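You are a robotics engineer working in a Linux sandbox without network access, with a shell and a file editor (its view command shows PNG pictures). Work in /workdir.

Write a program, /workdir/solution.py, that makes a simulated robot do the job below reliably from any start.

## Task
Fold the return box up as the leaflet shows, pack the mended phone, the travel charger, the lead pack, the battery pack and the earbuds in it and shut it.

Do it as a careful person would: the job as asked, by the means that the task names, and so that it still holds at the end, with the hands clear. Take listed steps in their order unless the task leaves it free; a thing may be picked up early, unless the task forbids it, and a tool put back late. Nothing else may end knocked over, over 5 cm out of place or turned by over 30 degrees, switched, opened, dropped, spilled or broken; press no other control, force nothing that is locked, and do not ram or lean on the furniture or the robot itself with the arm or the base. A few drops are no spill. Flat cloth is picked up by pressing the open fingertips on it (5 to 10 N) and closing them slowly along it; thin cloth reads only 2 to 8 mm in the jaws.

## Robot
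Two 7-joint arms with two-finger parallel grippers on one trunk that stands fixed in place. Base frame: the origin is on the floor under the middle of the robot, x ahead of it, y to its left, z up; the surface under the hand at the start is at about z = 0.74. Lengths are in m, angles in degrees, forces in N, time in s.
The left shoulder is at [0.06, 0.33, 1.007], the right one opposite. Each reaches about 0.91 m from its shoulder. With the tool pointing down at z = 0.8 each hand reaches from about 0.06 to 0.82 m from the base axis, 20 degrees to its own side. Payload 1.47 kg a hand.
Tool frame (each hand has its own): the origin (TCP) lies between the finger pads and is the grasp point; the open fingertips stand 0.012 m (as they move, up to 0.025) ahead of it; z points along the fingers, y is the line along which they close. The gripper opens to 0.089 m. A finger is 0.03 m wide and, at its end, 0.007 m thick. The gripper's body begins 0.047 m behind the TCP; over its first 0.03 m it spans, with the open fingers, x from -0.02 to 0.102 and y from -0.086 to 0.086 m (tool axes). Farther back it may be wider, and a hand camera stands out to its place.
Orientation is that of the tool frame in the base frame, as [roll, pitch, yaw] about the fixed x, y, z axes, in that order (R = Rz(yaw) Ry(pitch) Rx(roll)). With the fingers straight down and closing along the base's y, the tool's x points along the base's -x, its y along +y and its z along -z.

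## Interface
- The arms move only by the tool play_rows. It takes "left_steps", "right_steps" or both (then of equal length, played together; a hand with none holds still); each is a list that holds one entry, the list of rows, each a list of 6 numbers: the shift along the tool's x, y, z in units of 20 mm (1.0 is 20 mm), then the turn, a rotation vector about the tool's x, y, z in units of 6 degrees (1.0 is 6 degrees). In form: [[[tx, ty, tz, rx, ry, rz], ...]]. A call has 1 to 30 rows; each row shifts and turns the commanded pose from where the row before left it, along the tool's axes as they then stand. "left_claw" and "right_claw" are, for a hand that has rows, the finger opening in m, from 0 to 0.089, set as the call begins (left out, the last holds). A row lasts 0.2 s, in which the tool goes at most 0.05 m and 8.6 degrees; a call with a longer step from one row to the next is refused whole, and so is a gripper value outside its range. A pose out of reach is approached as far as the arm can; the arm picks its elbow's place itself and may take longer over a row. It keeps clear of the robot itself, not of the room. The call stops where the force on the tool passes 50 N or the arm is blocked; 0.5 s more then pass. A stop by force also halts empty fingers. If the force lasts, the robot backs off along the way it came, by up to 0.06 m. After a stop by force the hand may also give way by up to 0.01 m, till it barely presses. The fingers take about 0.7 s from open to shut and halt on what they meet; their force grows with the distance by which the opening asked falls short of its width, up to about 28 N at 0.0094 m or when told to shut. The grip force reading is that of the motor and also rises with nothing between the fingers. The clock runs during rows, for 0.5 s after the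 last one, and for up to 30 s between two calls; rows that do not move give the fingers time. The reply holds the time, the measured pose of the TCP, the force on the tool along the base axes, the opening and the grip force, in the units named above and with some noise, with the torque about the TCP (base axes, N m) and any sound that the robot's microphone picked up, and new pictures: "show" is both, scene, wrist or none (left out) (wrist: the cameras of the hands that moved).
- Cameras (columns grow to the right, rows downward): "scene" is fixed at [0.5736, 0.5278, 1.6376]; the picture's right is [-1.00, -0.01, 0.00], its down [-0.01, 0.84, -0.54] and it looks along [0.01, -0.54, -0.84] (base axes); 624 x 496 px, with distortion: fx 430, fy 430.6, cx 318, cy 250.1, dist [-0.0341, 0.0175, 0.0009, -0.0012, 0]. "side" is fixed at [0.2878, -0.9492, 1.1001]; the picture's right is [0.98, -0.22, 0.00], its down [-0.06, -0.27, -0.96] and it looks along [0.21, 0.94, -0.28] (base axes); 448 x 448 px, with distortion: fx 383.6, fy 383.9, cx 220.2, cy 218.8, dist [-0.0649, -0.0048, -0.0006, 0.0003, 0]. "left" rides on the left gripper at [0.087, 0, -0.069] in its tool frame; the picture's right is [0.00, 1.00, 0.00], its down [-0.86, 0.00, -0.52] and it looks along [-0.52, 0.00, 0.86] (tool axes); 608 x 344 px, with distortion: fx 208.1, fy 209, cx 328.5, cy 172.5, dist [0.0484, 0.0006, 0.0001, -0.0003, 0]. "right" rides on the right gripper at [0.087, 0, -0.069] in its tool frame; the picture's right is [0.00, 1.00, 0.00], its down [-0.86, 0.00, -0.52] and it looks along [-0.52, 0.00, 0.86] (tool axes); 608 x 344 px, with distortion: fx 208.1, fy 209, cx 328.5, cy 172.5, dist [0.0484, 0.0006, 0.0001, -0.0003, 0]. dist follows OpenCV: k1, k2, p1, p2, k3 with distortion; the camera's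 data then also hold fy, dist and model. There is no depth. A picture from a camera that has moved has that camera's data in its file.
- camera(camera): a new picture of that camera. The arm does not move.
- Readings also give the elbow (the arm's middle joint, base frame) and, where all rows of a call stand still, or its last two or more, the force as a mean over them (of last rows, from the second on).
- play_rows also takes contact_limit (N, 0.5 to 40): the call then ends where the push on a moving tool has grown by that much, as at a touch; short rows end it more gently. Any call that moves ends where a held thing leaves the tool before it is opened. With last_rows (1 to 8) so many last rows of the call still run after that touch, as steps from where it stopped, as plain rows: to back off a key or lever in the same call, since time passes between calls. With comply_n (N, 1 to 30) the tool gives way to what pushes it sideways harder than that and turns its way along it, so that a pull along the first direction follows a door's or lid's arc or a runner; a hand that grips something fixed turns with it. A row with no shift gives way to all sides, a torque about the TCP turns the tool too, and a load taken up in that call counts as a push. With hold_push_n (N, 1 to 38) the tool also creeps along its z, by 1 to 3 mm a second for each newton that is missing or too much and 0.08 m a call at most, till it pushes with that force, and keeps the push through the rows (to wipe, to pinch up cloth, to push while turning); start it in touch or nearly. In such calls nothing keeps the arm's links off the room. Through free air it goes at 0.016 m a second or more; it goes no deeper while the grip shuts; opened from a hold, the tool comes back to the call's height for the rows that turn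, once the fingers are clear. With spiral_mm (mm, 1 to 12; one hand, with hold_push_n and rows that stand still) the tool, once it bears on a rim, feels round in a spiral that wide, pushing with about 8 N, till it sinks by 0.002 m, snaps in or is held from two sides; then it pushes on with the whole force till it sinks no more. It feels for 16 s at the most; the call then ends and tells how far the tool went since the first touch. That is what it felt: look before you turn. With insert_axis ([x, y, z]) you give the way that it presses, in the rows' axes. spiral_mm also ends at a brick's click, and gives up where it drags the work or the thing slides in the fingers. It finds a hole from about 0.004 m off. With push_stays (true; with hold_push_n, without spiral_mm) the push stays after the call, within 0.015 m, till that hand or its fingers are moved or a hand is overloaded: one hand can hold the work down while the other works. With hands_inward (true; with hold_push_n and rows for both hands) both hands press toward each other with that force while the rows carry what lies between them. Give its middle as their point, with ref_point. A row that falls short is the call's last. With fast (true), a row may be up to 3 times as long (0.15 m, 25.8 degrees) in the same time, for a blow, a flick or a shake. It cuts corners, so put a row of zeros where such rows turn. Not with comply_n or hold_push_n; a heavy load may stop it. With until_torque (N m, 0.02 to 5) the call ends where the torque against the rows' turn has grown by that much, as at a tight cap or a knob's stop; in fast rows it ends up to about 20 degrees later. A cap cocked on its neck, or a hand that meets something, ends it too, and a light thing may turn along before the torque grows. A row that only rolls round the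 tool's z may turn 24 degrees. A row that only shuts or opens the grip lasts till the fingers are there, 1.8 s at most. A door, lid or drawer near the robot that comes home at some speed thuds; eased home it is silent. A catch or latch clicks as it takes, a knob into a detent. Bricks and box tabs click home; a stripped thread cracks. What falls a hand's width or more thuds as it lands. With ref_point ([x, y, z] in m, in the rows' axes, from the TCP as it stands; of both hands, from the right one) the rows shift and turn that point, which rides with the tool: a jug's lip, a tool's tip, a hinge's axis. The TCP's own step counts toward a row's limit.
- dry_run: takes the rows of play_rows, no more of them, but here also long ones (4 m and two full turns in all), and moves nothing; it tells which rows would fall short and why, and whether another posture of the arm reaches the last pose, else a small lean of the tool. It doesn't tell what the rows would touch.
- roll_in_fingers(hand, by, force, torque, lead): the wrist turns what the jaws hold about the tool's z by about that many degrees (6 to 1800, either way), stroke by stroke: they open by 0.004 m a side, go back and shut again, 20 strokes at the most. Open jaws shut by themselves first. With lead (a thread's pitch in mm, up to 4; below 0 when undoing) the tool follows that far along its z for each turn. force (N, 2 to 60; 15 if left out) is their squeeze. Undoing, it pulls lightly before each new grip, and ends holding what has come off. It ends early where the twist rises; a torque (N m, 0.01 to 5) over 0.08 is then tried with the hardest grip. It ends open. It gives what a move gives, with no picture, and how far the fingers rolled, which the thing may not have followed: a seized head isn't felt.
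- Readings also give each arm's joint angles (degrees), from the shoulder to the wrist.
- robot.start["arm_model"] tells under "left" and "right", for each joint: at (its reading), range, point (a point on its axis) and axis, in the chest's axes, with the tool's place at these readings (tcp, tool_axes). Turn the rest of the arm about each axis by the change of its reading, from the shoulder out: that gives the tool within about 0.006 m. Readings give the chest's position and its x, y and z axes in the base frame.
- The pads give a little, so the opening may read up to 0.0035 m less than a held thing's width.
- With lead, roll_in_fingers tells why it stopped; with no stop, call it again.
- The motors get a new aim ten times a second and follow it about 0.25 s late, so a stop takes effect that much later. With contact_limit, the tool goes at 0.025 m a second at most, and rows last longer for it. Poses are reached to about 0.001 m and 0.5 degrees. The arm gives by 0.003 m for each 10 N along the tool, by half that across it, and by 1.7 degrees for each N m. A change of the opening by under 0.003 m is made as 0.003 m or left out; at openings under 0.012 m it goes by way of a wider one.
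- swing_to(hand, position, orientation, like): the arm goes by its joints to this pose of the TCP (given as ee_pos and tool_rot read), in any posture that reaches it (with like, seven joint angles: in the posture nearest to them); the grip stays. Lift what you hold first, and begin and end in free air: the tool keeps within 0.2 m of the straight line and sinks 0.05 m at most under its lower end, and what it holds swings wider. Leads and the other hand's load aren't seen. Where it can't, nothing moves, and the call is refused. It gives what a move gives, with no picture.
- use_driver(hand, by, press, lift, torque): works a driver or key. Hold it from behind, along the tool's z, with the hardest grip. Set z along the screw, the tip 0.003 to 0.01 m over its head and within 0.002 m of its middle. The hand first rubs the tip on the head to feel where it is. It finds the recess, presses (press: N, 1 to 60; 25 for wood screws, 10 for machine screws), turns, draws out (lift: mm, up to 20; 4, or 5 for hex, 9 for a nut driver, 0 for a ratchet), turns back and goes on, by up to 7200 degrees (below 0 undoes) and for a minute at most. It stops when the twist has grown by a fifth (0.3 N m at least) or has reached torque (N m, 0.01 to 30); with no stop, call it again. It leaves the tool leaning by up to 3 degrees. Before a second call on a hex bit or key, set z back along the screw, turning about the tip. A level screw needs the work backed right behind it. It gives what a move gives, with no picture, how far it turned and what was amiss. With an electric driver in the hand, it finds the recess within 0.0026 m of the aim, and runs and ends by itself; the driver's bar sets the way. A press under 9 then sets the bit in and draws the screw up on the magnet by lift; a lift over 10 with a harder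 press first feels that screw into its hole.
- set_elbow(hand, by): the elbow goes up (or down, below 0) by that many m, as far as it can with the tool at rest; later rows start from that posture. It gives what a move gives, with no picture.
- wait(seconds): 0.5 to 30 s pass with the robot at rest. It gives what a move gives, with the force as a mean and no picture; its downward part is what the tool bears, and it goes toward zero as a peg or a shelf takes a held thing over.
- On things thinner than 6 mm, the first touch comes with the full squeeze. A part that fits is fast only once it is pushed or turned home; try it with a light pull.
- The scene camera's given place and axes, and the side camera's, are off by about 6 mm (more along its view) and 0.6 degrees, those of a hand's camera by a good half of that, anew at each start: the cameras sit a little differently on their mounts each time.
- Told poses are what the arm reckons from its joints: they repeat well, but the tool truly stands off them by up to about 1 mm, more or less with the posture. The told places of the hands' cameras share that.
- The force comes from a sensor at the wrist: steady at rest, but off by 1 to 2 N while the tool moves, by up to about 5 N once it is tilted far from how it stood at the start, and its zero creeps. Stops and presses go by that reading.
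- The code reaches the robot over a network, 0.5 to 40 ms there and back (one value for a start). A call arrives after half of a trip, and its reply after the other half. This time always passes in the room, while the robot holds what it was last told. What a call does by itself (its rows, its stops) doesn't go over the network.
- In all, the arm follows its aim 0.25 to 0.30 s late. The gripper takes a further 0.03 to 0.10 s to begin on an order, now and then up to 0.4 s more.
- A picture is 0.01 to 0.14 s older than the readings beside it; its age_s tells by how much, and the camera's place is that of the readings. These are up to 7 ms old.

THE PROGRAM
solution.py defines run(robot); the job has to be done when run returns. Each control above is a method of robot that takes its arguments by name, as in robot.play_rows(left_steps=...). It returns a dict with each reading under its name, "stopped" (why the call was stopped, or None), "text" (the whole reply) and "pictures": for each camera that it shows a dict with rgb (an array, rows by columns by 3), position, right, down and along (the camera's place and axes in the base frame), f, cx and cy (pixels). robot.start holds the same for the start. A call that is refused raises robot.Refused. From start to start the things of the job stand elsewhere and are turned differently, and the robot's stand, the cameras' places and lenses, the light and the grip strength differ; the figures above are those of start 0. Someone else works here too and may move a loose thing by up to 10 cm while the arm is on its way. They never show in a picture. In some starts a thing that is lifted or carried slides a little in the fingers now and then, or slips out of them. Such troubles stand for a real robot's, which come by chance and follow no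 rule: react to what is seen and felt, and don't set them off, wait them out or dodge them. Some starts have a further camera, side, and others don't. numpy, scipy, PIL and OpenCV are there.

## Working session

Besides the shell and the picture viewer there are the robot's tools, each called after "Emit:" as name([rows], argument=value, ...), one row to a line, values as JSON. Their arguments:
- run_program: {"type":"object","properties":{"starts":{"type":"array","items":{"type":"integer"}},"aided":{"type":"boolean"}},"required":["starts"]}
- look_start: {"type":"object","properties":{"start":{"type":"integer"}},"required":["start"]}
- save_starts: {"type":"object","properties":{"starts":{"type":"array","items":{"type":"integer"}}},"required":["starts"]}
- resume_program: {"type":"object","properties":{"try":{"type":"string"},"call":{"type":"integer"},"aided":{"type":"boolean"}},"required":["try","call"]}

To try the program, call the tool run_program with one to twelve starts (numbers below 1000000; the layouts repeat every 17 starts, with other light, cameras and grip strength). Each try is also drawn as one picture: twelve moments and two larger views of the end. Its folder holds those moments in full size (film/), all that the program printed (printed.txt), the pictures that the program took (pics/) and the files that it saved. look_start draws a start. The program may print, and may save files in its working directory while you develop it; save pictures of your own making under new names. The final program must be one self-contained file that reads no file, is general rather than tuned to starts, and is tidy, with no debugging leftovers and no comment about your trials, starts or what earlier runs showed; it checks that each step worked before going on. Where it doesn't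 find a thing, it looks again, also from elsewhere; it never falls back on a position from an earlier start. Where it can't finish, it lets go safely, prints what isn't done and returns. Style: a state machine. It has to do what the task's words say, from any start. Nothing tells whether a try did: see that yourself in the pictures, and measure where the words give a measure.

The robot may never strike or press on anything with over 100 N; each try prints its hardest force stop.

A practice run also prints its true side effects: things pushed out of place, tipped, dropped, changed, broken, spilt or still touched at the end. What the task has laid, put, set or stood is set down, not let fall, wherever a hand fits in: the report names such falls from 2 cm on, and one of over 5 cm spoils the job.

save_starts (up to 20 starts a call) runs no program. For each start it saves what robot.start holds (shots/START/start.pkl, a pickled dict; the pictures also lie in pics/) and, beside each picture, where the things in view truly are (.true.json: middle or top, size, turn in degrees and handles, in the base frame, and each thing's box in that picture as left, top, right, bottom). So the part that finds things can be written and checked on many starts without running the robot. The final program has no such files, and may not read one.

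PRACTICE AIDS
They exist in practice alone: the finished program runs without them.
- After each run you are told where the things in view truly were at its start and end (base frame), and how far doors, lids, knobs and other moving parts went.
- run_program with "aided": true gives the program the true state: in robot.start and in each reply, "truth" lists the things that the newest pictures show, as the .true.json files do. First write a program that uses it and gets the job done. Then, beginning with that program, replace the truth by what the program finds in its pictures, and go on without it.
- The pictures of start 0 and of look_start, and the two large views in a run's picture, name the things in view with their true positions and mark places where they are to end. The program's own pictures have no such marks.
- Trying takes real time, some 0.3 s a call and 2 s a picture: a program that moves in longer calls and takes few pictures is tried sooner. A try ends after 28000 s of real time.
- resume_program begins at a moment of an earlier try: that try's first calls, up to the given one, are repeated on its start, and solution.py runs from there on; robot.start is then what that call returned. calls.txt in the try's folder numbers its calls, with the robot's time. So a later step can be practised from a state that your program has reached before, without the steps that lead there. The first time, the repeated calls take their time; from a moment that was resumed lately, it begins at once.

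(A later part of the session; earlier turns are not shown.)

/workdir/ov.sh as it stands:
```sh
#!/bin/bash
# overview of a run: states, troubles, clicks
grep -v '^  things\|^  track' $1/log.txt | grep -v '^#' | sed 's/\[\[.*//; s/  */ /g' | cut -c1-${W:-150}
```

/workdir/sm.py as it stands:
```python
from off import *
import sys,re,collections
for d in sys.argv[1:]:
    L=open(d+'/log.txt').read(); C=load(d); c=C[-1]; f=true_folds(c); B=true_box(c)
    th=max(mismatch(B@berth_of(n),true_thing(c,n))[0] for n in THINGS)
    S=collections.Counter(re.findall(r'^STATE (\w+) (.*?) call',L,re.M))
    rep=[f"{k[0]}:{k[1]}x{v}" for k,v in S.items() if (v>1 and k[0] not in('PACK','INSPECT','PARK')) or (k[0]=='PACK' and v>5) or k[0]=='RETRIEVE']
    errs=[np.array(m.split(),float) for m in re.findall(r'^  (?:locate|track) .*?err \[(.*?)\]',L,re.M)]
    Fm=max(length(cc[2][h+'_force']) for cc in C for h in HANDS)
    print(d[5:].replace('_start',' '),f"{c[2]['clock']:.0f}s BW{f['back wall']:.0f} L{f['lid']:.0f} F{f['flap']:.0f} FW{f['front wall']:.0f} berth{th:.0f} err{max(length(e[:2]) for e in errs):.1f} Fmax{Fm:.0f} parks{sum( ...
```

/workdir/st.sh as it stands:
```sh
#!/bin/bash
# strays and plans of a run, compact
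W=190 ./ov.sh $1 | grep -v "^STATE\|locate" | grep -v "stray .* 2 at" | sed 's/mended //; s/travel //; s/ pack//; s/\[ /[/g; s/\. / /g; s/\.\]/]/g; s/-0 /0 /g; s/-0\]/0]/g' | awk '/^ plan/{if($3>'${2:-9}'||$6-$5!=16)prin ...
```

```bash
cd /workdir && ./st.sh runs/070_start128 0 | cut -c1-120; echo; ./st.sh runs/070_start135 | cut -c1-150; grep -n "err \[" runs/070_start134/log.txt | awk '{print}' | cut -c1-90 | sed -n 1,30p | grep -v "err \[ *-\?[01]\.[0-9]* *-\?[01]\."; awk 'length>120{print FILENAME": "FNR": "length}' src/*.py
```

```text
 plan phone 7 left 44 60 [417 289.4 18.9] [-71 0 0] [427.9 19 3.7] [-86 0 0]
 plan charger 4 left 42 58 [579.8 245 1.9] [92 0 0] [374.3 47 93.5] [-176 0 0]
 stray charger 6 at [-26 29 14] tilt 0 e[-2 -1 1] dyaw 2 tilt 0
 plan charger 6 left 42 58 [367.9 44.5 94.6] [5 0 0] [360 260 94.6] [5 0 0]
 plan charger 3 left 42 58 [360.6 258.1 96.3] [6 0 0] [373.9 47 93.6] [4 0 0]
 plan earbuds 5 right 48 64 [479.6 -290.6 113.2] [23 0 0] [377.8 -14.6 93.4] [3 0 0]
 plan lead 4 right 68 84 [341.2 -344 66.6] [-23 0 0] [406.4 -62.9 3.7] [-86 0 0]
 stray lead 6 at [1 -82 13] tilt 0 e[0 0 3] dyaw 0 tilt 0
 plan battery 4 right 58 74 [359.9 -238 157.4] [-113 0 0] [395.1 96 3.6] [94 0 0]
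 stray battery 6 at [1 76 11] tilt 0 e[-1 -2 3] dyaw 0 tilt 0

 plan charger 14 left 42 58 [585.7 226.1 89.2] [-1 -14 0] [480 -240 89.2] [-1 -14 0]
PRINT PACK (packing): the load left the fingers
 stray earbuds 6 at [-26 -177 11] tilt 0 e[0 0 2] dyaw 0 tilt 0
16:  track left side err [-2.3  0.2 -0.4] {} 
83:  track front wall err [-3.9  0.5 -0. ] {} 
94:  track front wall err [-5.2 -0.5  0.5] {'wall top': (0, 10), 'inner wall': (0, 9)} 
100:  track front wall err [-2.9  1.1 -0.5] {'front wall': (0, 79), 'wall top': (0, 38), '
src/d_things.py: 171: 123
src/d_things.py: 190: 124
src/f_steps.py: 105: 140
src/g_plans.py: 160: 126
src/g_plans.py: 178: 123
src/h_job.py: 26: 126
src/h_job.py: 97: 126
src/h_job.py: 167: 125
src/h_job.py: 221: 128
src/h_job.py: 223: 124
src/h_job.py: 246: 125
src/h_job.py: 297: 122
src/h_job.py: 357: 124
src/h_job.py: 376: 122
src/h_job.py: 491: 125
src/h_job.py: 507: 124
src/h_job.py: 510: 127
src/h_job.py: 580: 121
```

Emit:
run_program(starts=[136,137,138,139,140,141], aided=true)

```text
start 136: the program ran to its end; ended at 641 s after 344 calls; force stops 0; side effects: none; picture: runs/071_start136/film.png
truly, at the start (base frame, m): return box middle [0.567, 0.0, 0.741], turned -59.0 degrees; mended phone middle [0.384, 0.333, 0.748], turned 27.0 degrees; return box inside top [0.569, 0.001, 0.743], turned -59.0 degrees; travel charger middle [0.543, 0.266, 0.751], turned -50.0 degrees; lead pack middle [0.384, -0.193, 0.75], turned -8.0 degrees; battery pack middle [0.475, -0.32, 0.748], turned 21.0 degrees; earbuds middle [0.554, -0.256, 0.751], turned -55.0 degrees; return box right front ear middle [0.563, -0.16, 0.741], turned to -0.0 degrees (shut 90.0, open 0.0); return box left side middle [0.497, 0.116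, 0.741], turned to 0.0 degrees (shut 90.0, open 0.0); return box inner wall middle [0.449, -0.072, 0.741], turned to -0.0 degrees (shut 90.0, open 0.0); return box left front ear middle [0.423, 0.07, 0.741], turned to -0.0 degrees (shut 90.0, open 0.0); return box wall top middle [0.472, -0.058, 0.741], turned to -0.0 degrees (shut 90.0, open 0.0); return box front wall middle [0.495, -0.044, 0.741], turned to -0.0 degrees (shut 90.0, open 0.0); return box left back ear middle [0.57, 0.16, 0.741], turned to 0.0 degrees (shut 90.0, open 0.0); return box leaflet middle [0.737, -0.355, 0.873], turned -90.0 degrees; return box right side middle [0.638, -0.115, 0.741], turned to 0.0 degrees (shut 90.0, open 0.0)
truly, at the end (base frame, m): return box middle [0.443, 0.084, 0.741], turned -82.0 degrees; mended phone middle [0.474, 0.088, 0.751], turned 7.0 degrees; return box inside top [0.445, 0.084, 0.743], turned -82.0 degrees; travel charger middle [0.418, 0.113, 0.754], turned -82.0 degrees; lead pack middle [0.458, 0.006, 0.753], turned -172.0 degrees; battery pack middle [0.436, 0.162, 0.751], turned 8.0 degrees; earbuds middle [0.424, 0.051, 0.754], turned -82.0 degrees; return box left lid wing middle [0.433, 0.19, 0.771], turned to 90.1 degrees (shut 90.0, open 0.0); return box left side middle [0.428, 0.194, 0.765], turned to 89.6 degrees (shut 90.0, open 0.0); return box left front ear middle [0.374, 0.157, 0.765], turned to 89.6 degrees (shut 90.0, open 0.0); return box left back ear middle [0.489, 0.176, 0.765], turned to 89.4 degrees (shut 90.0, open 0.0); return box lid middle [0.45, 0.085, 0.788], turned to 92.7 degrees (shut 90.0, open 0.0); shallow cell frame middle [0.403, 0.475, 0.746], turned -90.0 degrees; return box wall top middle [0.385, 0.076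, 0.789], turned to 88.8 degrees (shut 90.0, open 0.0); power bank lid middle [0.49, 0.475, 0.751], turned -90.0 degrees; return box lid flap middle [0.393, 0.077, 0.769], turned to 86.9 degrees (shut 90.0, open 0.0)
truly, parts that move: return box right front ear turns from 90 (shut) to 0 (open) degrees: -0 at the start, -56.3 to 147.3 on the way, 89.6 at the end; return box left side turns from 90 (shut) to 0 (open) degrees: 0 at the start, 0 to 153.1 on the way, 89.6 at the end; return box inner wall turns from 90 (shut) to 0 (open) degrees: -0 at the start, -1 to 109.5 on the way, 90.3 at the end; return box left front ear turns from 90 (shut) to 0 (open) degrees: -0 at the start, -53.6 to 152.6 on the way, 89.6 at the end; return box wall top turns from 90 (shut) to 0 (open) degrees: -0 at the start, -0.4 to 98.4 on the way, 88.8 at the end; return box front wall turns from 90 (shut) to 0 (open) degrees: -0 at the start, -0.1 to 90.6 on the way, 89.4 at the end; return box left back ear turns from 90 (shut) to 0 (open) degrees: 0 at the start, -53.6 to 146.1 on the way, 89.4 at the end; return box right side turns from 90 (shut) to 0 (open) degrees: 0 at the start, 0 to 153.9 on the way, 89.2 at the end

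start 137: the program ran to its end; ended at 668 s after 349 calls; force stops 0; side effects: none; picture: runs/071_start137/film.png
truly, at the start (base frame, m): return box middle [0.47, -0.106, 0.741], turned -88.0 degrees; mended phone middle [0.393, 0.131, 0.748], turned 157.0 degrees; return box inside top [0.472, -0.106, 0.743], turned -88.0 degrees; travel charger middle [0.648, 0.107, 0.751], turned -15.0 degrees; lead pack middle [0.411, -0.424, 0.75], turned -148.0 degrees; battery pack middle [0.552, -0.388, 0.748], turned 17.0 degrees; earbuds middle [0.472, -0.337, 0.751], turned 130.0 degrees; return box left side middle [0.466, 0.029, 0.741], turned to 0.0 degrees (shut 90.0, open 0.0); return box left back ear middle [0.551, 0.031, 0.741], turned to 0.0 degrees (shut 90.0, open 0.0); return box back wall middle [0.555, -0.104, 0.741], turned to -0.0 degrees (shut 90.0, open 0.0); return box left front ear middle [0.379, 0.026, 0.741], turned to -0.0 degrees (shut 90.0, open 0.0); return box left lid wing middle [0.634, 0.023, 0.741], turned to 0.0 degrees (shut 90.0, open 0.0); return box front wall middle [0.385, -0.109, 0.741], turned to -0.0 degrees (shut 90.0, open 0.0); return box lid middle [0.635, -0.101, 0.741], turned to -0.0 degrees (shut 90.0, open 0.0); return box wall top middle [0.358, -0.11, 0.741], turned to -0.0 degrees (shut 90.0, open 0.0); return box inner wall middle [0.332, -0.11, 0.741], turned to -0.0 degrees (shut 90.0, open 0.0)
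truly, at the end (base frame, m): return box middle [0.397, -0.061, 0.741], turned -77.0 degrees; mended phone middle [0.427, -0.053, 0.751], turned 14.0 degrees; return box inside top [0.399, -0.061, 0.743], turned -77.0 degrees; travel charger middle [0.369, -0.032, 0.754], turned -77.0 degrees; lead pack middle [0.419, -0.14, 0.753], turned -167.0 degrees; battery pack middle [0.382, 0.018, 0.751], turned -167.0 degrees; earbuds middle [0.384, -0.094, 0.754], turned -77.0 degrees; shallow cell frame middle [0.403, 0.325, 0.746], turned -90.0 degrees; power bank lid middle [0.49, 0.325, 0.751], turned -90.0 degrees; return box right lid wing middle [0.425, -0.163, 0.771], turned to 95.7 degrees (shut 90.0, open 0.0); return box right side middle [0.423, -0.17, 0.765], turned to 89.2 degrees (shut 90.0, open 0.0); return box right front ear middle [0.359, -0.155, 0.765], turned to 89.6 degrees (shut 90.0, open 0.0); power bank sleeve middle [0.58, 0.325, 0.781], turned -90.0 degrees; return box right back ear middle [0.473, -0.131, 0.765], turned to 89.4 degrees (shut 90.0, open 0.0); blue contact plate middle [0.4, 0.475, 0.752], turned -90.0 degrees; red contact plate middle [0.488, 0.475, 0.756], turned -90.0 degrees
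truly, parts that move: return box left side turns from 90 (shut) to 0 (open) degrees: 0 at the start, 0 to 152 on the way, 89.2 at the end; return box left back ear turns from 90 (shut) to 0 (open) degrees: 0 at the start, -49.8 to 143.3 on the way, 89.4 at the end; return box back wall turns from 90 (shut) to 0 (open) degrees: -0 at the start, -0.2 to 90.5 on the way, 88.1 at the end; return box left front ear turns from 90 (shut) to 0 (open) degrees: -0 at the start, -49.9 to 149.7 on the way, 89.6 at the end; return box left lid wing turns from 90 (shut) to 0 (open) degrees: 0 at the start, 0 to 155.4 on the way, 89.7 at the end; return box front wall turns from 90 (shut) to 0 (open) degrees: -0 at the start, -0.1 to 90.8 on the way, 89.4 at the end; return box lid turns from 90 (shut) to 0 (open) degrees: -0 at the start, -0.1 to 91.9 on the way, 91.9 at the end; return box wall top turns from 90 (shut) to 0 (open) degrees: -0 at the start, -0 to 98.3 on the way, 88.5 at the end
PACK (packing): the load left the fingers

start 138: the program ran to its end; ended at 709 s after 378 calls; force stops 0; side effects: none; picture: runs/071_start138/film.png
truly, at the start (base frame, m): return box middle [0.544, -0.044, 0.741], turned -68.0 degrees; mended phone middle [0.603, 0.241, 0.748], turned 157.0 degrees; return box inside top [0.545, -0.043, 0.743], turned -68.0 degrees; travel charger middle [0.502, 0.198, 0.751], turned 107.0 degrees; lead pack middle [0.441, -0.316, 0.75], turned -10.0 degrees; battery pack middle [0.563, -0.303, 0.748], turned -67.0 degrees; earbuds middle [0.633, -0.231, 0.751], turned -83.0 degrees; return box left side middle [0.493, 0.082, 0.741], turned to 0.0 degrees (shut 90.0, open 0.0); return box left back ear middle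 [0.572, 0.113, 0.741], turned to 0.0 degrees (shut 90.0, open 0.0); return box left front ear middle [0.412, 0.049, 0.741], turned to -0.0 degrees (shut 90.0, open 0.0); return box left lid wing middle [0.653, 0.134, 0.741], turned to 0.0 degrees (shut 90.0, open 0.0); return box back wall middle [0.623, -0.012, 0.741], turned to -0.0 degrees (shut 90.0, open 0.0); shallow cell frame middle [0.453, 0.375, 0.746], turned -90.0 degrees; power bank lid middle [0.54, 0.375, 0.751], turned -90.0 degrees; return box front wall middle [0.465, -0.075, 0.741], turned to -0.0 degrees (shut 90.0, open 0.0); power bank sleeve middle [0.63, 0.375, 0.781], turned -90.0 degrees
truly, at the end (base frame, m): return box middle [0.447, 0.039, 0.741], turned -74.0 degrees; mended phone middle [0.477, 0.047, 0.751], turned 16.0 degrees; return box inside top [0.448, 0.039, 0.743], turned -74.0 degrees; travel charger middle [0.417, 0.063, 0.754], turned -74.0 degrees; lead pack middle [0.473, -0.038, 0.753], turned -164.0 degrees; battery pack middle [0.428, 0.116, 0.751], turned -164.0 degrees; earbuds middle [0.433, 0.003, 0.754], turned -74.0 degrees; shallow cell frame middle [0.453, 0.375, 0.746], turned -90.0 degrees; return box left lid wing middle [0.421, 0.143, 0.771], turned to 90.1 degrees (shut 90.0, open 0.0); return box left side middle [0.416, 0.146, 0.765], turned to 89.6 degrees (shut 90.0, open 0.0); power bank lid middle [0.54, 0.375, 0.751], turned -90.0 degrees; return box left back ear middle [0.479, 0.137, 0.765], turned to 89.4 degrees (shut 90.0, open 0.0); return box left front ear middle [0.368, 0.102, 0.765], turned to 89.6 degrees (shut 90.0, open 0.0); power bank sleeve middle [0.63, 0.375, 0.781], turned -90.0 degrees; return box right front ear middle [0.414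, -0.057, 0.765], turned to 89.6 degrees (shut 90.0, open 0.0); return box right side middle [0.478, -0.069, 0.765], turned to 89.2 degrees (shut 90.0, open 0.0)
truly, parts that move: return box left side turns from 90 (shut) to 0 (open) degrees: 0 at the start, 0 to 151.6 on the way, 89.6 at the end; return box left back ear turns from 90 (shut) to 0 (open) degrees: 0 at the start, -48.3 to 145.9 on the way, 89.4 at the end; return box left front ear turns from 90 (shut) to 0 (open) degrees: -0 at the start, -48.3 to 151.7 on the way, 89.6 at the end; return box left lid wing turns from 90 (shut) to 0 (open) degrees: 0 at the start, 0 to 154.6 on the way, 90.1 at the end; return box back wall turns from 90 (shut) to 0 (open) degrees: -0 at the start, -0.2 to 90.5 on the way, 87.3 at the end; return box front wall turns from 90 (shut) to 0 (open) degrees: -0 at the start, -0.5 to 90.8 on the way, 89.4 at the end; return box right front ear turns from 90 (shut) to 0 (open) degrees: -0 at the start, -39.9 to 149.8 on the way, 89.6 at the end; return box inner wall turns from 90 (shut) to 0 (open) degrees: -0 at the start, -0 to 108.8 on the way, 88.9 at the end

start 139: the program ran to its end; ended at 641 s after 343 calls; force stops 0; side effects: none; picture: runs/071_start139/film.png
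truly, at the start (base frame, m): return box middle [0.49, 0.008, 0.741], turned -93.0 degrees; mended phone middle [0.486, 0.217, 0.748], turned 61.0 degrees; return box inside top [0.491, 0.008, 0.743], turned -93.0 degrees; travel charger middle [0.617, 0.27, 0.751], turned -141.0 degrees; lead pack middle [0.46, -0.296, 0.75], turned -52.0 degrees; battery pack middle [0.602, -0.211, 0.748], turned 92.0 degrees; earbuds middle [0.601, -0.31, 0.751], turned -92.0 degrees; return box right side middle [0.482, -0.127, 0.741], turned to 0.0 degrees (shut 90.0, open 0.0); return box right back ear middle [0.567, -0.132, 0.741], turned to 0.0 degrees (shut 90.0, open 0.0); return box right front ear middle [0.395, -0.122, 0.741], turned to -0.0 degrees (shut 90.0, open 0.0); return box left front ear middle [0.41, 0.148, 0.741], turned to -0.0 degrees (shut 90.0, open 0.0); return box left side middle [0.498, 0.143, 0.741], turned to 0.0 degrees (shut 90.0, open 0.0); return box right lid wing middle [0.65, -0.126, 0.741], turned to 0.0 degrees (shut 90.0, open 0.0); return box leaflet middle [0.787, -0.405, 0.873], turned -90.0 degrees; return box front wall middle [0.405, 0.013, 0.741], turned to -0.0 degrees (shut 90.0, open 0.0); return box left back ear middle [0.582, 0.138, 0.741], turned to 0.0 degrees (shut 90.0, open 0.0)
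truly, at the end (base frame, m): return box middle [0.445, 0.04, 0.741], turned -74.0 degrees; mended phone middle [0.474, 0.046, 0.751], turned 16.0 degrees; return box inside top [0.447, 0.041, 0.743], turned -74.0 degrees; travel charger middle [0.416, 0.065, 0.754], turned -74.0 degrees; lead pack middle [0.47, -0.036, 0.753], turned -164.0 degrees; battery pack middle [0.425, 0.116, 0.751], turned 16.0 degrees; earbuds middle [0.433, 0.005, 0.754], turned -74.0 degrees; return box left lid wing middle [0.42, 0.144, 0.771], turned to 90.1 degrees (shut 90.0, open 0.0); return box left side middle [0.415, 0.148, 0.765], turned to 89.3 degrees (shut 90.0, open 0.0); shallow cell frame middle [0.453, 0.425, 0.746], turned -90.0 degrees; return box left back ear middle [0.478, 0.138, 0.765], turned to 89.4 degrees (shut 90.0, open 0.0); return box left front ear middle [0.366, 0.104, 0.765], turned to 89.6 degrees (shut 90.0, open 0.0); power bank lid middle [0.54, 0.425, 0.751], turned -90.0 degrees; return box lid middle [0.452, 0.042, 0.788], turned to 92.8 degrees (shut 90.0, open 0.0); return box right side middle [0.475, -0.067, 0.765], turned to 89.3 degrees (shut 90.0, open 0.0); return box right front ear middle [0.411, -0.055, 0.765], turned to 89.6 degrees (shut 90.0, open 0.0)
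truly, parts that move: return box right side turns from 90 (shut) to 0 (open) degrees: 0 at the start, 0 to 152.1 on the way, 89.3 at the end; return box right back ear turns from 90 (shut) to 0 (open) degrees: 0 at the start, -50.2 to 145.3 on the way, 89.4 at the end; return box right front ear turns from 90 (shut) to 0 (open) degrees: -0 at the start, -50.3 to 153 on the way, 89.6 at the end; return box left front ear turns from 90 (shut) to 0 (open) degrees: -0 at the start, -54.8 to 149.9 on the way, 89.6 at the end; return box left side turns from 90 (shut) to 0 (open) degrees: 0 at the start, 0 to 153.4 on the way, 89.3 at the end; return box right lid wing turns from 90 (shut) to 0 (open) degrees: 0 at the start, 0 to 154.3 on the way, 91.7 at the end; return box front wall turns from 90 (shut) to 0 (open) degrees: -0 at the start, -0.1 to 91 on the way, 89.4 at the end; return box left back ear turns from 90 (shut) to 0 (open) degrees: 0 at the start, -54.8 to 144.8 on the way, 89.4 at the end

start 140: the program ran to its end; ended at 650 s after 340 calls; force stops 0; side effects: none; picture: runs/071_start140/film.png
truly, at the start (base frame, m): return box middle [0.527, -0.004, 0.741], turned -100.0 degrees; mended phone middle [0.358, 0.249, 0.748], turned -172.0 degrees; return box inside top [0.529, -0.004, 0.743], turned -100.0 degrees; travel charger middle [0.483, 0.274, 0.751], turned 145.0 degrees; lead pack middle [0.342, -0.242, 0.75], turned 78.0 degrees; battery pack middle [0.353, -0.144, 0.748], turned -74.0 degrees; earbuds middle [0.473, -0.319, 0.751], turned 159.0 degrees; return box left front ear middle [0.465, 0.144, 0.741], turned to -0.0 degrees (shut 90.0, open 0.0); return box left side middle [0.551, 0.129, 0.741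], turned to 0.0 degrees (shut 90.0, open 0.0); return box right front ear middle [0.417, -0.121, 0.741], turned to -0.0 degrees (shut 90.0, open 0.0); return box wall top middle [0.417, 0.016, 0.741], turned to -0.0 degrees (shut 90.0, open 0.0); return box inner wall middle [0.391, 0.021, 0.741], turned to -0.0 degrees (shut 90.0, open 0.0); return box front wall middle [0.444, 0.011, 0.741], turned to -0.0 degrees (shut 90.0, open 0.0); return box right side middle [0.503, -0.137, 0.741], turned to 0.0 degrees (shut 90.0, open 0.0); return box right back ear middle [0.587, -0.152, 0.741], turned to 0.0 degrees (shut 90.0, open 0.0); return box left back ear middle [0.635, 0.114, 0.741], turned to 0.0 degrees (shut 90.0, open 0.0)
truly, at the end (base frame, m): return box middle [0.415, 0.038, 0.741], turned -82.0 degrees; mended phone middle [0.446, 0.043, 0.751], turned -173.0 degrees; return box inside top [0.417, 0.039, 0.743], turned -82.0 degrees; travel charger middle [0.389, 0.067, 0.754], turned 98.0 degrees; lead pack middle [0.429, -0.042, 0.753], turned 8.0 degrees; battery pack middle [0.406, 0.116, 0.751], turned -172.0 degrees; earbuds middle [0.399, 0.004, 0.754], turned 98.0 degrees; return box left lid wing middle [0.404, 0.145, 0.771], turned to 90.3 degrees (shut 90.0, open 0.0); return box left side middle [0.4, 0.149, 0.765], turned to 89.1 degrees (shut 90.0, open 0.0); power bank lid middle [0.44, 0.425, 0.751], turned -90.0 degrees; power bank sleeve middle [0.53, 0.425, 0.781], turned -90.0 degrees; shallow cell frame middle [0.353, 0.425, 0.746], turned -90.0 degrees; return box left back ear middle [0.461, 0.131, 0.765], turned to 89.4 degrees (shut 90.0, open 0.0); return box left front ear middle [0.346, 0.112, 0.765], turned to 89.6 degrees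 (shut 90.0, open 0.0); return box right side middle [0.43, -0.072, 0.765], turned to 89.1 degrees (shut 90.0, open 0.0); return box right lid wing middle [0.433, -0.066, 0.771], turned to 94.3 degrees (shut 90.0, open 0.0)
truly, parts that move: return box left front ear turns from 90 (shut) to 0 (open) degrees: -0 at the start, -56.1 to 147.1 on the way, 89.6 at the end; return box left side turns from 90 (shut) to 0 (open) degrees: 0 at the start, 0 to 153.8 on the way, 89.1 at the end; return box right front ear turns from 90 (shut) to 0 (open) degrees: -0 at the start, -48.2 to 152.7 on the way, 89.6 at the end; return box wall top turns from 90 (shut) to 0 (open) degrees: -0 at the start, -0 to 98.3 on the way, 87.3 at the end; return box inner wall turns from 90 (shut) to 0 (open) degrees: -0 at the start, -0.1 to 109.3 on the way, 91.9 at the end; return box front wall turns from 90 (shut) to 0 (open) degrees: -0 at the start, -0.1 to 90.6 on the way, 89.4 at the end; return box right side turns from 90 (shut) to 0 (open) degrees: 0 at the start, 0 to 151.6 on the way, 89.1 at the end; return box right back ear turns from 90 (shut) to 0 (open) degrees: 0 at the start, -48.2 to 144.7 on the way, 89.4 at the end

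start 141: the program ran to its end; ended at 739 s after 397 calls; force stops 0; side effects: none; picture: runs/071_start141/film.png
truly, at the start (base frame, m): return box middle [0.533, 0.039, 0.741], turned -98.0 degrees; mended phone middle [0.56, 0.284, 0.748], turned -178.0 degrees; return box inside top [0.534, 0.038, 0.743], turned -98.0 degrees; travel charger middle [0.813, 0.24, 0.751], turned 29.0 degrees; lead pack middle [0.488, -0.175, 0.75], turned -106.0 degrees; battery pack middle [0.517, -0.275, 0.748], turned 12.0 degrees; earbuds middle [0.615, -0.278, 0.751], turned -72.0 degrees; return box right front ear middle [0.427, -0.083, 0.741], turned to -0.0 degrees (shut 90.0, open 0.0); return box right side middle [0.514, -0.095, 0.741], turned to 0.0 degrees (shut 90.0, open 0.0); return box right back ear middle [0.598, -0.107, 0.741], turned to 0.0 degrees (shut 90.0, open 0.0); return box front wall middle [0.448, 0.051, 0.741], turned to -0.0 degrees (shut 90.0, open 0.0); return box wall top middle [0.422, 0.054, 0.741], turned to -0.0 degrees (shut 90.0, open 0.0); return box inner wall middle [0.395, 0.058, 0.741], turned to -0.0 degrees (shut 90.0, open 0.0); return box left front ear middle [0.465, 0.185, 0.741], turned to -0.0 degrees (shut 90.0, open 0.0); return box right lid wing middle [0.682, -0.108, 0.741], turned to 0.0 degrees (shut 90.0, open 0.0); return box back wall middle [0.617, 0.027, 0.741], turned to -0.0 degrees (shut 90.0, open 0.0)
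truly, at the end (base frame, m): return box middle [0.488, 0.179, 0.741], turned -70.0 degrees; mended phone middle [0.514, 0.189, 0.751], turned 21.0 degrees; return box inside top [0.489, 0.18, 0.743], turned -70.0 degrees; travel charger middle [0.455, 0.202, 0.754], turned -69.0 degrees; lead pack middle [0.518, 0.105, 0.753], turned -160.0 degrees; battery pack middle [0.461, 0.252, 0.751], turned -159.0 degrees; earbuds middle [0.479, 0.143, 0.754], turned -69.0 degrees; return box left lid wing middle [0.455, 0.281, 0.771], turned to 90.1 degrees (shut 90.0, open 0.0); return box left side middle [0.449, 0.284, 0.765], turned to 89.3 degrees (shut 90.0, open 0.0); return box left front ear middle [0.404, 0.236, 0.765], turned to 89.6 degrees (shut 90.0, open 0.0); return box wall top middle [0.433, 0.159, 0.789], turned to 90.4 degrees (shut 90.0, open 0.0); return box left back ear middle [0.513, 0.28, 0.765], turned to 89.4 degrees (shut 90.0, open 0.0); return box lid middle [0.494, 0.182, 0.788], turned to 92.8 degrees (shut 90.0, open 0.0); return box lid flap middle [0.441, 0.162, 0.769], turned to 86.7 degrees (shut 90.0, open 0.0); return box inner wall middle [0.436, 0.16, 0.765], turned to 88.7 degrees (shut 90.0, open 0.0); return box front wall middle [0.43, 0.158, 0.765], turned to 89.4 degrees (shut 90.0, open 0.0)
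truly, parts that move: return box right front ear turns from 90 (shut) to 0 (open) degrees: -0 at the start, -44.9 to 151.4 on the way, 89.6 at the end; return box right side turns from 90 (shut) to 0 (open) degrees: 0 at the start, 0 to 150.7 on the way, 89.4 at the end; return box right back ear turns from 90 (shut) to 0 (open) degrees: 0 at the start, -44.9 to 146 on the way, 89.4 at the end; return box front wall turns from 90 (shut) to 0 (open) degrees: -0 at the start, -0.1 to 91 on the way, 89.4 at the end; return box wall top turns from 90 (shut) to 0 (open) degrees: -0 at the start, -1.5 to 98.1 on the way, 90.4 at the end; return box inner wall turns from 90 (shut) to 0 (open) degrees: -0 at the start, -2.1 to 108.4 on the way, 88.7 at the end; return box left front ear turns from 90 (shut) to 0 (open) degrees: -0 at the start, -52.1 to 148.3 on the way, 89.6 at the end; return box right lid wing turns from 90 (shut) to 0 (open) degrees: 0 at the start, 0 to 157.3 on the way, 93.6 at the end
```

```bash
cd /workdir && ls && wc -l src/*.py && python3 sm.py runs/071_* && awk 'length>120 {print FILENAME": "FNR": "length}' src/*.py && cat build.sh
```

```text
__pycache__
build.sh
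core.py
dbg.py
e1.py
ears.py
exp
f.sh
fw.sh
g.sh
lg.sh
lib.py
lib_old.py
mk.sh
mont.py
off.py
ov.sh
pics
plan.py
res.py
runs
seg.sh
shots
sl.sh
sm.py
solution.py
src
src_bak_055
src_bak_063
st.sh
start0
stats.py
stray.py
sub.py
t1.py
t10.py
t11.py
t12.py
t13.py
t14.py
t15.py
t16.py
t17.py
t18.py
t19.py
t2.py
t20.py
t21.py
t22.py
t23.py
t24.py
t25.py
t26.py
t27.py
t28.py
t29.py
t3.py
t30.py
t31.py
t32.py
t33.py
t4.py
t40.py
t41.py
t5.py
t6.py
t7.py
t8.py
t9.py
tools.py
v
  331 src/a_geometry.py
  133 src/b_arms.py
  300 src/c_vision.py
  219 src/d_things.py
   50 src/e_bench.py
  138 src/f_steps.py
  188 src/g_plans.py
  616 src/h_job.py
 1975 total
071 136 642s BW87 L93 F87 FW89 berth2 err1.9 Fmax35 parks1 slides2  
071 137 668s BW88 L92 F88 FW89 berth3 err3.6 Fmax35 parks1 slides1 PACK:packingx6 PACK (packing): the load left the fingers  
071 138 710s BW87 L93 F87 FW89 berth2 err3.4 Fmax34 parks3 slides2  
071 139 641s BW87 L93 F87 FW89 berth2 err3.5 Fmax36 parks2 slides1  
071 140 650s BW88 L92 F88 FW89 berth2 err3.7 Fmax34 parks1 slides2  
071 141 739s BW87 L93 F87 FW89 berth3 err2.2 Fmax36 parks3 slides2  
src/d_things.py: 171: 123
src/d_things.py: 190: 124
src/f_steps.py: 105: 140
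src/g_plans.py: 160: 126
src/g_plans.py: 178: 123
src/h_job.py: 26: 126
src/h_job.py: 97: 126
src/h_job.py: 167: 125
src/h_job.py: 221: 128
src/h_job.py: 223: 124
src/h_job.py: 246: 125
src/h_job.py: 297: 122
src/h_job.py: 357: 124
src/h_job.py: 376: 122
src/h_job.py: 491: 125
src/h_job.py: 507: 124
src/h_job.py: 510: 127
src/h_job.py: 580: 121
#!/bin/bash
# usage: build.sh [extra files]; writes solution.py
cd /workdir; cat src/[a-z]_*.py "$@" > solution.py; cat src/[a-z]_*.py > core.py; python3 -m py_compile solution.py
```

```bash
cd /workdir && cat src/a_geometry.py src/b_arms.py
```

```text
"""Folds a flat mailer blank into a box, packs five things in it and shuts the lid.

Lengths are in mm, angles in degrees, forces in N. The world frame is the robot's base frame
lifted onto the bench. In the box frame u runs from the front wall to the lid, v to the left
and z up, from the middle of the box's floor.
"""
import enum
import itertools
from collections import Counter, namedtuple

import cv2
import numpy as np
from scipy.optimize import least_squares
from scipy.spatial import cKDTree
from scipy.spatial.transform import Rotation

BENCH_HEIGHT = 740.0
HANDS = ('left', 'right')
SIGN = {'left': 1, 'right': -1}
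OTHER = {'left': 'right', 'right': 'left'}
CHANCE = np.random.default_rng(0)


class Trouble(Exception):
    """A step did not go as intended."""


# ---------------------------------------------------------------- frames

def cos(degrees):
    return np.cos(np.radians(degrees))


def sin(degrees):
    return np.sin(np.radians(degrees))


def unit(vectors):
    vectors = np.asarray(vectors, float)
    return vectors / np.maximum(np.linalg.norm(vectors, axis=-1, keepdims=True), 1e-9)


def rotation(vector):
    return Rotation.from_rotvec(np.radians(vector)).as_matrix()


def frame(position=(0, 0, 0), axes=np.eye(3)):
    result = np.eye(4)
    result[:3, :3], result[:3, 3] = axes, position
    return result


def planar(x, y, yaw):
    return frame((x, y, 0), ((cos(yaw), -sin(yaw), 0), (sin(yaw), cos(yaw), 0), (0, 0, 1)))


def yaw_of(pose):
    return np.degrees(np.arctan2(pose[1, 0], pose[0, 0]))


def place_of(pose):
    return np.array([pose[0, 3], pose[1, 3], yaw_of(pose)])


def shifted(pose, by):
    return frame(by) @ pose


def hinged(point, axis, angle):
    """The motion that turns about a line."""
    axes = rotation(np.multiply(axis, angle))
    return frame(point - axes @ point, axes)


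def carry(pose, points):
    """Points taken along by a pose, or by each of a stack of poses."""
    origin = pose[:3, 3] if pose.ndim == 2 else pose[..., None, :3, 3]
    return np.asarray(points, float) @ np.swapaxes(pose[..., :3, :3], -1, -2) + origin


def corners(*spans):
    return np.array(list(itertools.product(*spans)), float)


def lattice(spans, pitch):
    """Points that fill a block, its corners among them."""
    return corners(*(np.linspace(a, b, 1 + int(np.ceil(abs(b - a) / pitch))) for a, b in spans))


def gap(points, pose, low, high):
    """The distance of points from a block, negative inside it."""
    local = carry(inverse(pose), points)
    beyond = np.maximum(low - local, local - high)
    return length(np.maximum(beyond, 0), axis=-1) + np.minimum(beyond.max(-1), 0)


def excess(value, limit):
    return np.maximum(value - limit, 0)


inverse = np.linalg.inv
length = np.linalg.norm


# ---------------------------------------------------------------- the hand

FINGER_HALF_WIDTH = 14.7
FINGER_THICKNESS = 7.0
EASY_REACH = 160.0, 615.0
EASY_TWIST = 152.0
SHOULDERS = {hand: np.array([60.0, 330.0 * sign, 1007 - BENCH_HEIGHT]) for hand, sign in SIGN.items()}


def tip_depth(opening):
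    """How far the fingertips stand ahead of the TCP; they swing on 55 mm links."""
    return np.sqrt(55.0 ** 2 - (opening / 2 - 9.0) ** 2) - 29.9


def attitude(heading, lean_u=0.0, lean_v=0.0):
    """Fingers down, camera toward `heading`, wrist leaning toward +u and +v."""
    return rotation((-lean_v, lean_u, 0)) @ rotation((0, 0, heading)) @ np.diag([1.0, -1.0, -1.0])


def bearing(poses, hand):
    """The direction from the shoulder to the tool."""
    way = poses[..., :3, 3] - SHOULDERS[hand]
    return np.degrees(np.arctan2(way[..., 1], way[..., 0]))


def twist(poses, hand):
    """How far the wrist is turned from the middle of its range."""
    heading = np.degrees(np.arctan2(poses[..., 1, 0], poses[..., 0, 0]))
    return (heading - bearing(poses, hand) + 180) % 360 - 180


def angles_of(pose, hand):
    """The inverse of `attitude`, with the heading in the range that this wrist can turn through."""
    up = -pose[:3, 2]
    lean_u, lean_v = unit(up[:2]) * np.degrees(np.arctan2(length(up[:2]), up[2]))
    heading = yaw_of(rotation((-lean_v, lean_u, 0)).T @ pose[:3, :3])
    lowest = bearing(pose, hand) - 180
    return np.array([(heading - lowest) % 360 + lowest, lean_u, lean_v])


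def fingertip(point, axes, opening=0.0, edge=(0.0, 0.0)):
    """The tool pose that puts the fingertips' middle, or the given edge of them, at a point."""
    return frame(np.subtract(point, axes @ (*edge, tip_depth(opening))), axes)


def raised(pose, height):
    """A tool pose, lifted until its fingertips are at least at that height."""
    return shifted(pose, excess(height, carry(pose, (0, 0, tip_depth(0)))[2]) * UP)


def drawn_back(pose):
    """A tool pose from which the fingers slide over a thing, and to which they leave it."""
    return pose @ frame((0, 0, -28))


def finger_blocks(opening):
    """Corner points, in the tool frame, of each finger's pad and of its knuckle."""
    tip, inner = tip_depth(opening), opening / 2
    blocks = []
    for sign in (-1, 1):
        blocks.append(corners((-15, 15), (sign * inner, sign * (inner + 11)), (tip, tip - 36)))
        blocks.append(np.r_[corners((-16, 16), (sign * inner, sign * (inner + 13)), (tip - 33,)),
                            corners((-19, 19), (sign * inner / 4, sign * (inner + 35)), (tip - 54, -47))])
    return blocks


def hand_outline(opening, pitch):
    """Points, in the tool frame, that fill the fingers, the gripper's body and the camera."""
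    tip, inner = tip_depth(opening), opening / 2
    wide = max(55.0, inner + 42)
    blocks = [((-19, 19), (-inner - 33, inner + 33), (tip - 54, tip - 64)),
              ((-22, 35), (-wide, wide), (-47, -82)), ((-52, 0), (-36, 36), (-82, -120)),
              ((50, 110), (-20, 20), (-62, -100))]
    for sign in (-1, 1):
        blocks += [((-15, 15), (sign * inner, sign * (inner + 8)), (tip, tip - 20)),
                   ((-15, 15), (sign * inner, sign * (inner + 13)), (tip - 30, tip - 42))]
    return np.concatenate([lattice(block, pitch) for block in blocks])


def stretch(poses, hand):
    """The distance from the shoulder to the wrist joint that tool poses ask for."""
    along = poses[..., :3, 2]
    arm = poses[..., :3, 3] - 247 * along - SHOULDERS[hand]
    across = unit(arm - along * np.sum(arm * along, -1, keepdims=True))
    return length(arm - 76 * across, axis=-1)


def strain(poses, hand, spare=0.0):
    """By how much tool poses go beyond what the arm does with ease."""
    reach = stretch(poses, hand)
    return (excess(EASY_REACH[0] + spare, reach) + excess(reach, EASY_REACH[1] - spare)
            + excess(abs(twist(poses, hand)), EASY_TWIST - spare / 2))


# ---------------------------------------------------------------- the box and the things

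CARD = 2.7
Panel = namedtuple('Panel', 'parent hinge outward outline')
UP = np.array([0.0, 0.0, 1.0])


def panel(parent, outward, outline):
    """A panel of the flat blank; its outline begins on the crease that joins it to its parent."""
    outline = np.array(outline, float)
    return Panel(parent, np.r_[outline[0], CARD / 2], np.r_[outward, 0.0], outline)


def strip(parent, near, far):
    """A panel that lies across the blank, from (u, half width) at its crease to its far edge."""
    return panel(parent, (np.sign(near[0]), 0),
                 [(near[0], -near[1]), near, far, (far[0], -far[1])])


def blank_panels():
    panels = {
        'floor': strip(None, (-61.5, 111.5), (61.5, 111.5)),
        'front wall': strip('floor', (-61.5, 113), (-108.5, 113)),
        'wall top': strip('front wall', (-108.5, 112), (-115.4, 112)),
        'inner wall': strip('wall top', (-115.4, 109), (-160.4, 106.4)),
        'back wall': strip('floor', (61.5, 111), (108.7, 111)),
        'lid': strip('back wall', (108.7, 107.8), (221.4, 107.8)),
        'flap': strip('lid', (221.4, 102.2), (259.8, 90.3)),
    }
    for hand, sign in SIGN.items():
        def mirrored(*points):
            return np.array(points) * (1, sign)
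        side = f'{hand} side'
        panels[side] = panel('floor', (0, sign), mirrored(
            (-58, 111.5), (58, 111.5), (58, 158.7), (-58, 158.7)))
        panels[f'{hand} front ear'] = panel(side, (-1, 0), mirrored(
            (-58, 114.5), (-58, 156.7), (-98, 156.7), (-118.2, 146.5), (-118.2, 114.5)))
        panels[f'{hand} back ear'] = panel(side, (1, 0), mirrored(
            (58, 114.5), (58, 156.7), (92.5, 156.7), (112.7, 146.5), (112.7, 114.5)))
        panels[f'{hand} wing'] = panel('lid', (0, sign), mirrored(
            (115, 107.8), (214.8, 107.8), (199.7, 146), (157, 146), (138.8, 136.4), (122.8, 124.3), (116.3, 116)))
        panels[f'{hand} tab'] = panel('inner wall', (-1, 0), mirrored(
            (-160.4, 45), (-160.4, 78), (-163.4, 78), (-163.4, 45)))
    return panels


PANELS = blank_panels()


def panel_frames(folds):
    """Where each panel's flat coordinates lie in the box frame, given the creases' angles."""
    frames = {None: np.eye(4)}
    for name, part in PANELS.items():
        frames[name] = frames[part.parent]
        if folds.get(name):
            frames[name] = frames[name] @ hinged(part.hinge, np.cross(part.outward, UP), folds[name])
    return frames


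def within(outline, points):
    """Which points lie in a convex outline."""
    edges = np.roll(outline, -1, 0) - outline
    offsets = points[:, None, :2] - outline
    turns = edges[:, 0] * offsets[..., 1] - edges[:, 1] * offsets[..., 0]
    return np.all(turns >= 0, 1) | np.all(turns <= 0, 1)


def box_points(folds, pitch=25):
    """Points spread over all panels, in the box frame."""
    frames, points = panel_frames(folds), []
    for name, part in PANELS.items():
        grid = lattice(zip(part.outline.min(0), part.outline.max(0)), pitch)
        flat = np.r_[grid[within(part.outline, grid)], part.outline]
        points.append(carry(frames[name], np.c_[flat, np.full(len(flat), CARD / 2)]))
    return np.concatenate(points)


def box_blocks(box, folds):
    """Each panel but the floor as a block: pose, low corner, high corner."""
    frames = panel_frames(folds)
    return [(box @ frames[name], np.r_[part.outline.min(0), 0], np.r_[part.outline.max(0), CARD])
            for name, part in PANELS.items() if part.parent]


# size: between the jaws, along the pads, high. rounding: of the upright edges and of the others.
# berth: its u and v in the box and the direction in which the jaws close on it there.
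Kind = namedtuple('Kind', 'size rounding berth')
THINGS = {
    'mended phone': Kind((44, 98, 16), (7, 1), (30, 0, 0)),
    'travel charger': Kind((42, 36, 23), (3, 2), (-22, 31.5, 90)),
    'earbuds': Kind((48, 38, 22), (6, 6), (-22, -30, 90)),
    'lead pack': Kind((68, 38, 20), (0.5, 0.5), (3, -80, 0)),
    'battery pack': Kind((58, 40, 17), (0.5, 0.5), (2, 79, 0)),
}


def hull_of(kind):
    """Points that span a thing's shape, about the middle of its underside."""
    (width, depth, height), (corner, bevel) = kind.size, kind.rounding
    angles = np.r_[0:360:90][:, None] + np.linspace(0.01, 89.99, 4)
    ring = np.stack([cos(angles), sin(angles)], -1).reshape(-1, 2)
    centres = np.sign(ring) * (width / 2 - corner, depth / 2 - corner)
    return np.array([(*point, height / 2 + end * (height / 2 - bevel * (1 - sin(slope))))
                     for end in (-1, 1) for slope in (0, 35, 70)
                     for point in centres + ring * (corner - bevel * (1 - cos(slope)))])


HULLS = {name: hull_of(kind) for name, kind in THINGS.items()}


def thing_block(name, pose):
    size = np.array(THINGS[name].size, float)
    return pose, size * (-0.5, -0.5, 0), size * (0.5, 0.5, 1)


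def heights_of(name, pose):
    """The heights of a thing's lowest and highest points."""
    heights = carry(pose, HULLS[name])[:, 2]
    return heights.min(), heights.max()


def tilt_of(pose):
    return np.degrees(np.arccos(min(pose[2, 2], 1)))


def berth_of(name):
    return shifted(planar(*THINGS[name].berth), CARD * UP)


def mismatch(pose, other):
    """How far apart two poses of a thing are, and how far turned; a half turn counts as none."""
    x, y, yaw = place_of(inverse(pose) @ other)
    return np.hypot(x, y), abs((yaw + 90) % 180 - 90)


# ---------------------------------------------------------------- the arms

class Slipped(Trouble):
    """What a hand held has left its fingers."""


class Arms:
    """Moves both hands through tool poses and keeps the newest readings."""

    ROW_SHIFT, ROW_TURN, ROWS_PER_CALL = 45.0, 8.2, 30

    def __init__(self, robot):
        self.robot = robot
        self.reading = dict(robot.start)
        self.aim = {hand: self.pose(hand) for hand in HANDS}
        self.clicks = 0

    def pose(self, hand):
        position = np.multiply(self.reading[f'{hand}_ee_pos'], 1000) - BENCH_HEIGHT * UP
        return frame(position, Rotation.from_euler('xyz', self.reading[f'{hand}_tool_rot'], degrees=True).as_matrix())

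    def force(self, hand):
        return np.array(self.reading[f'{hand}_force'], float)

    def opening(self, hand):
        return 1000 * self.reading[f'{hand}_width']

    def note(self, reply):
        self.reading.update(reply)
        self.clicks += sum(line.count('click') for line in reply['text'].splitlines() if line.startswith('heard'))
        return reply

    def wait(self, seconds):
        self.note(self.robot.wait(seconds=seconds))

    def picture(self, hand):
        return self.note(self.robot.camera(camera=hand))['pictures'][hand]

    def paths(self, ways, step):
        """Cuts the hands' ways into equally many rows that keep within the robot's limits."""
        legs = max(map(len, ways.values()))
        paths = {hand: [self.aim[hand]] for hand in ways}
        for leg in range(legs):
            ends = {}
            for hand, way in ways.items():
                ends[hand] = [np.r_[pose[:3, 3], angles_of(pose, hand)]
                              for pose in (paths[hand][-1], way[min(leg, len(way) - 1)])]
            rows = max(max(length(b[:3] - a[:3]) / step, length(b[3:] - a[3:]) / self.ROW_TURN)
                       for a, b in ends.values())
            rows = max(1, int(np.ceil(rows - 1e-6)))
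            while True:
                pieces = {hand: [frame(x[:3], attitude(*x[3:])) for x in np.linspace(a, b, rows + 1)]
                          for hand, (a, b) in ends.items()}
                if all(6 * length(self.row(a, b)[3:]) < 8.55
                       for piece in pieces.values() for a, b in zip(piece, piece[1:])):
                    break
                rows += 1
            for hand, piece in pieces.items():
                paths[hand] += piece[1:]
        return paths

    @staticmethod
    def row(start, end):
        step = inverse(start) @ end
        turn = np.degrees(Rotation.from_matrix(step[:3, :3]).as_rotvec())
        return [float(x) for x in np.r_[step[:3, 3] / 20, turn / 6]]

    def move(self, ways, jaws=None, pause=0, step=ROW_SHIFT, free=False, holding=False, **options):
        """Plays ways (hand: list of poses), then `pause` still rows. Tells whether a touch ended it.

        `free` says that the ways end in free air, where falling short does no harm and aim and true pose
        can be brought into step.
        """
        jaws = jaws or {}
        paths = self.paths({**{hand: [self.aim[hand]] for hand in jaws}, **ways}, step)
        for path in paths.values():
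            path += [path[-1]] * pause
        options.update({f'{hand}_claw': float(np.clip(width, 0, 89)) / 1000 for hand, width in jaws.items()})
        done, total = 0, len(next(iter(paths.values()))) - 1
        while done < total:
            last = min(total, done + self.ROWS_PER_CALL)
            for hand, path in paths.items():
                options[f'{hand}_steps'] = [[self.row(*path[i:i + 2]) for i in range(done, last)]]
            reply = self.note(self.robot.play_rows(**options))
            short = 'out of reach' in reply['text']
            for hand, path in paths.items():
                self.aim[hand] = path[last]
            if reply['stopped'] or short or 'hold_push_n' in options or (free and last == total):
                self.aim.update({hand: self.pose(hand) for hand in paths})
            if 'held thing' in str(reply['stopped']):
                if holding:
                    raise Slipped('the load left the fingers')
                rest = {hand: path[last:] for hand, path in paths.items()}
                return self.move(rest, free=free)
            if reply['stopped'] and 'contact_limit' in options:
                return True
            if reply['stopped'] or (short and not free):
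                raise Trouble(f'the arm was held up: {reply["stopped"] or "out of reach"}')
            done = last
        return False

    def go(self, hand, *poses, jaws=None, **options):
        way = list(poses) or [self.aim[hand]]
        return self.move({hand: way}, None if jaws is None else {hand: jaws}, **options)

    def squeeze(self, hand):
        """Shuts the jaws and returns the width at which they halt."""
        self.go(hand, jaws=0, pause=4)
        return self.opening(hand)

    def swing(self, hand, pose):
        """Goes to a pose by the joints, which leaves the elbow up and the wrist unwound."""
        like = [15 - SIGN[hand] * bearing(pose, hand), 5, -15, 115, 0, 60, SIGN[hand] * twist(pose, hand)]
        self.note(self.robot.swing_to(
            hand=hand, position=((pose[:3, 3] + BENCH_HEIGHT * UP) / 1000).tolist(), like=[float(x) for x in like],
            orientation=Rotation.from_matrix(pose[:3, :3]).as_euler('xyz', degrees=True).tolist()))
        self.aim[hand] = self.pose(hand)

    def is_cramped(self, hand):
        joints = self.reading[f'{hand}_joint angles']
        return joints[1] < -50 or not -40 < joints[2] < 60 or abs(joints[4]) > 70

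    def above(self, hand, height):
        return raised(self.aim[hand], height)

    def press(self, hand, force, drift=(0, 0, 0)):
        """Presses down and keeps the push on. The hand draws back as the arm's give would creep outward."""
        pose = self.aim[hand]
        back = unit((SHOULDERS[hand] - pose[:3, 3]) * (1, 1, 0)) * force * 0.175 + drift
        self.go(hand, *[shifted(pose, back * share) for share in (0, 0, 0, 0.33, 0.67, 1)], pause=2,
                hold_push_n=force, push_stays=True, insert_axis=[float(x) for x in -pose[2, :3]])
```

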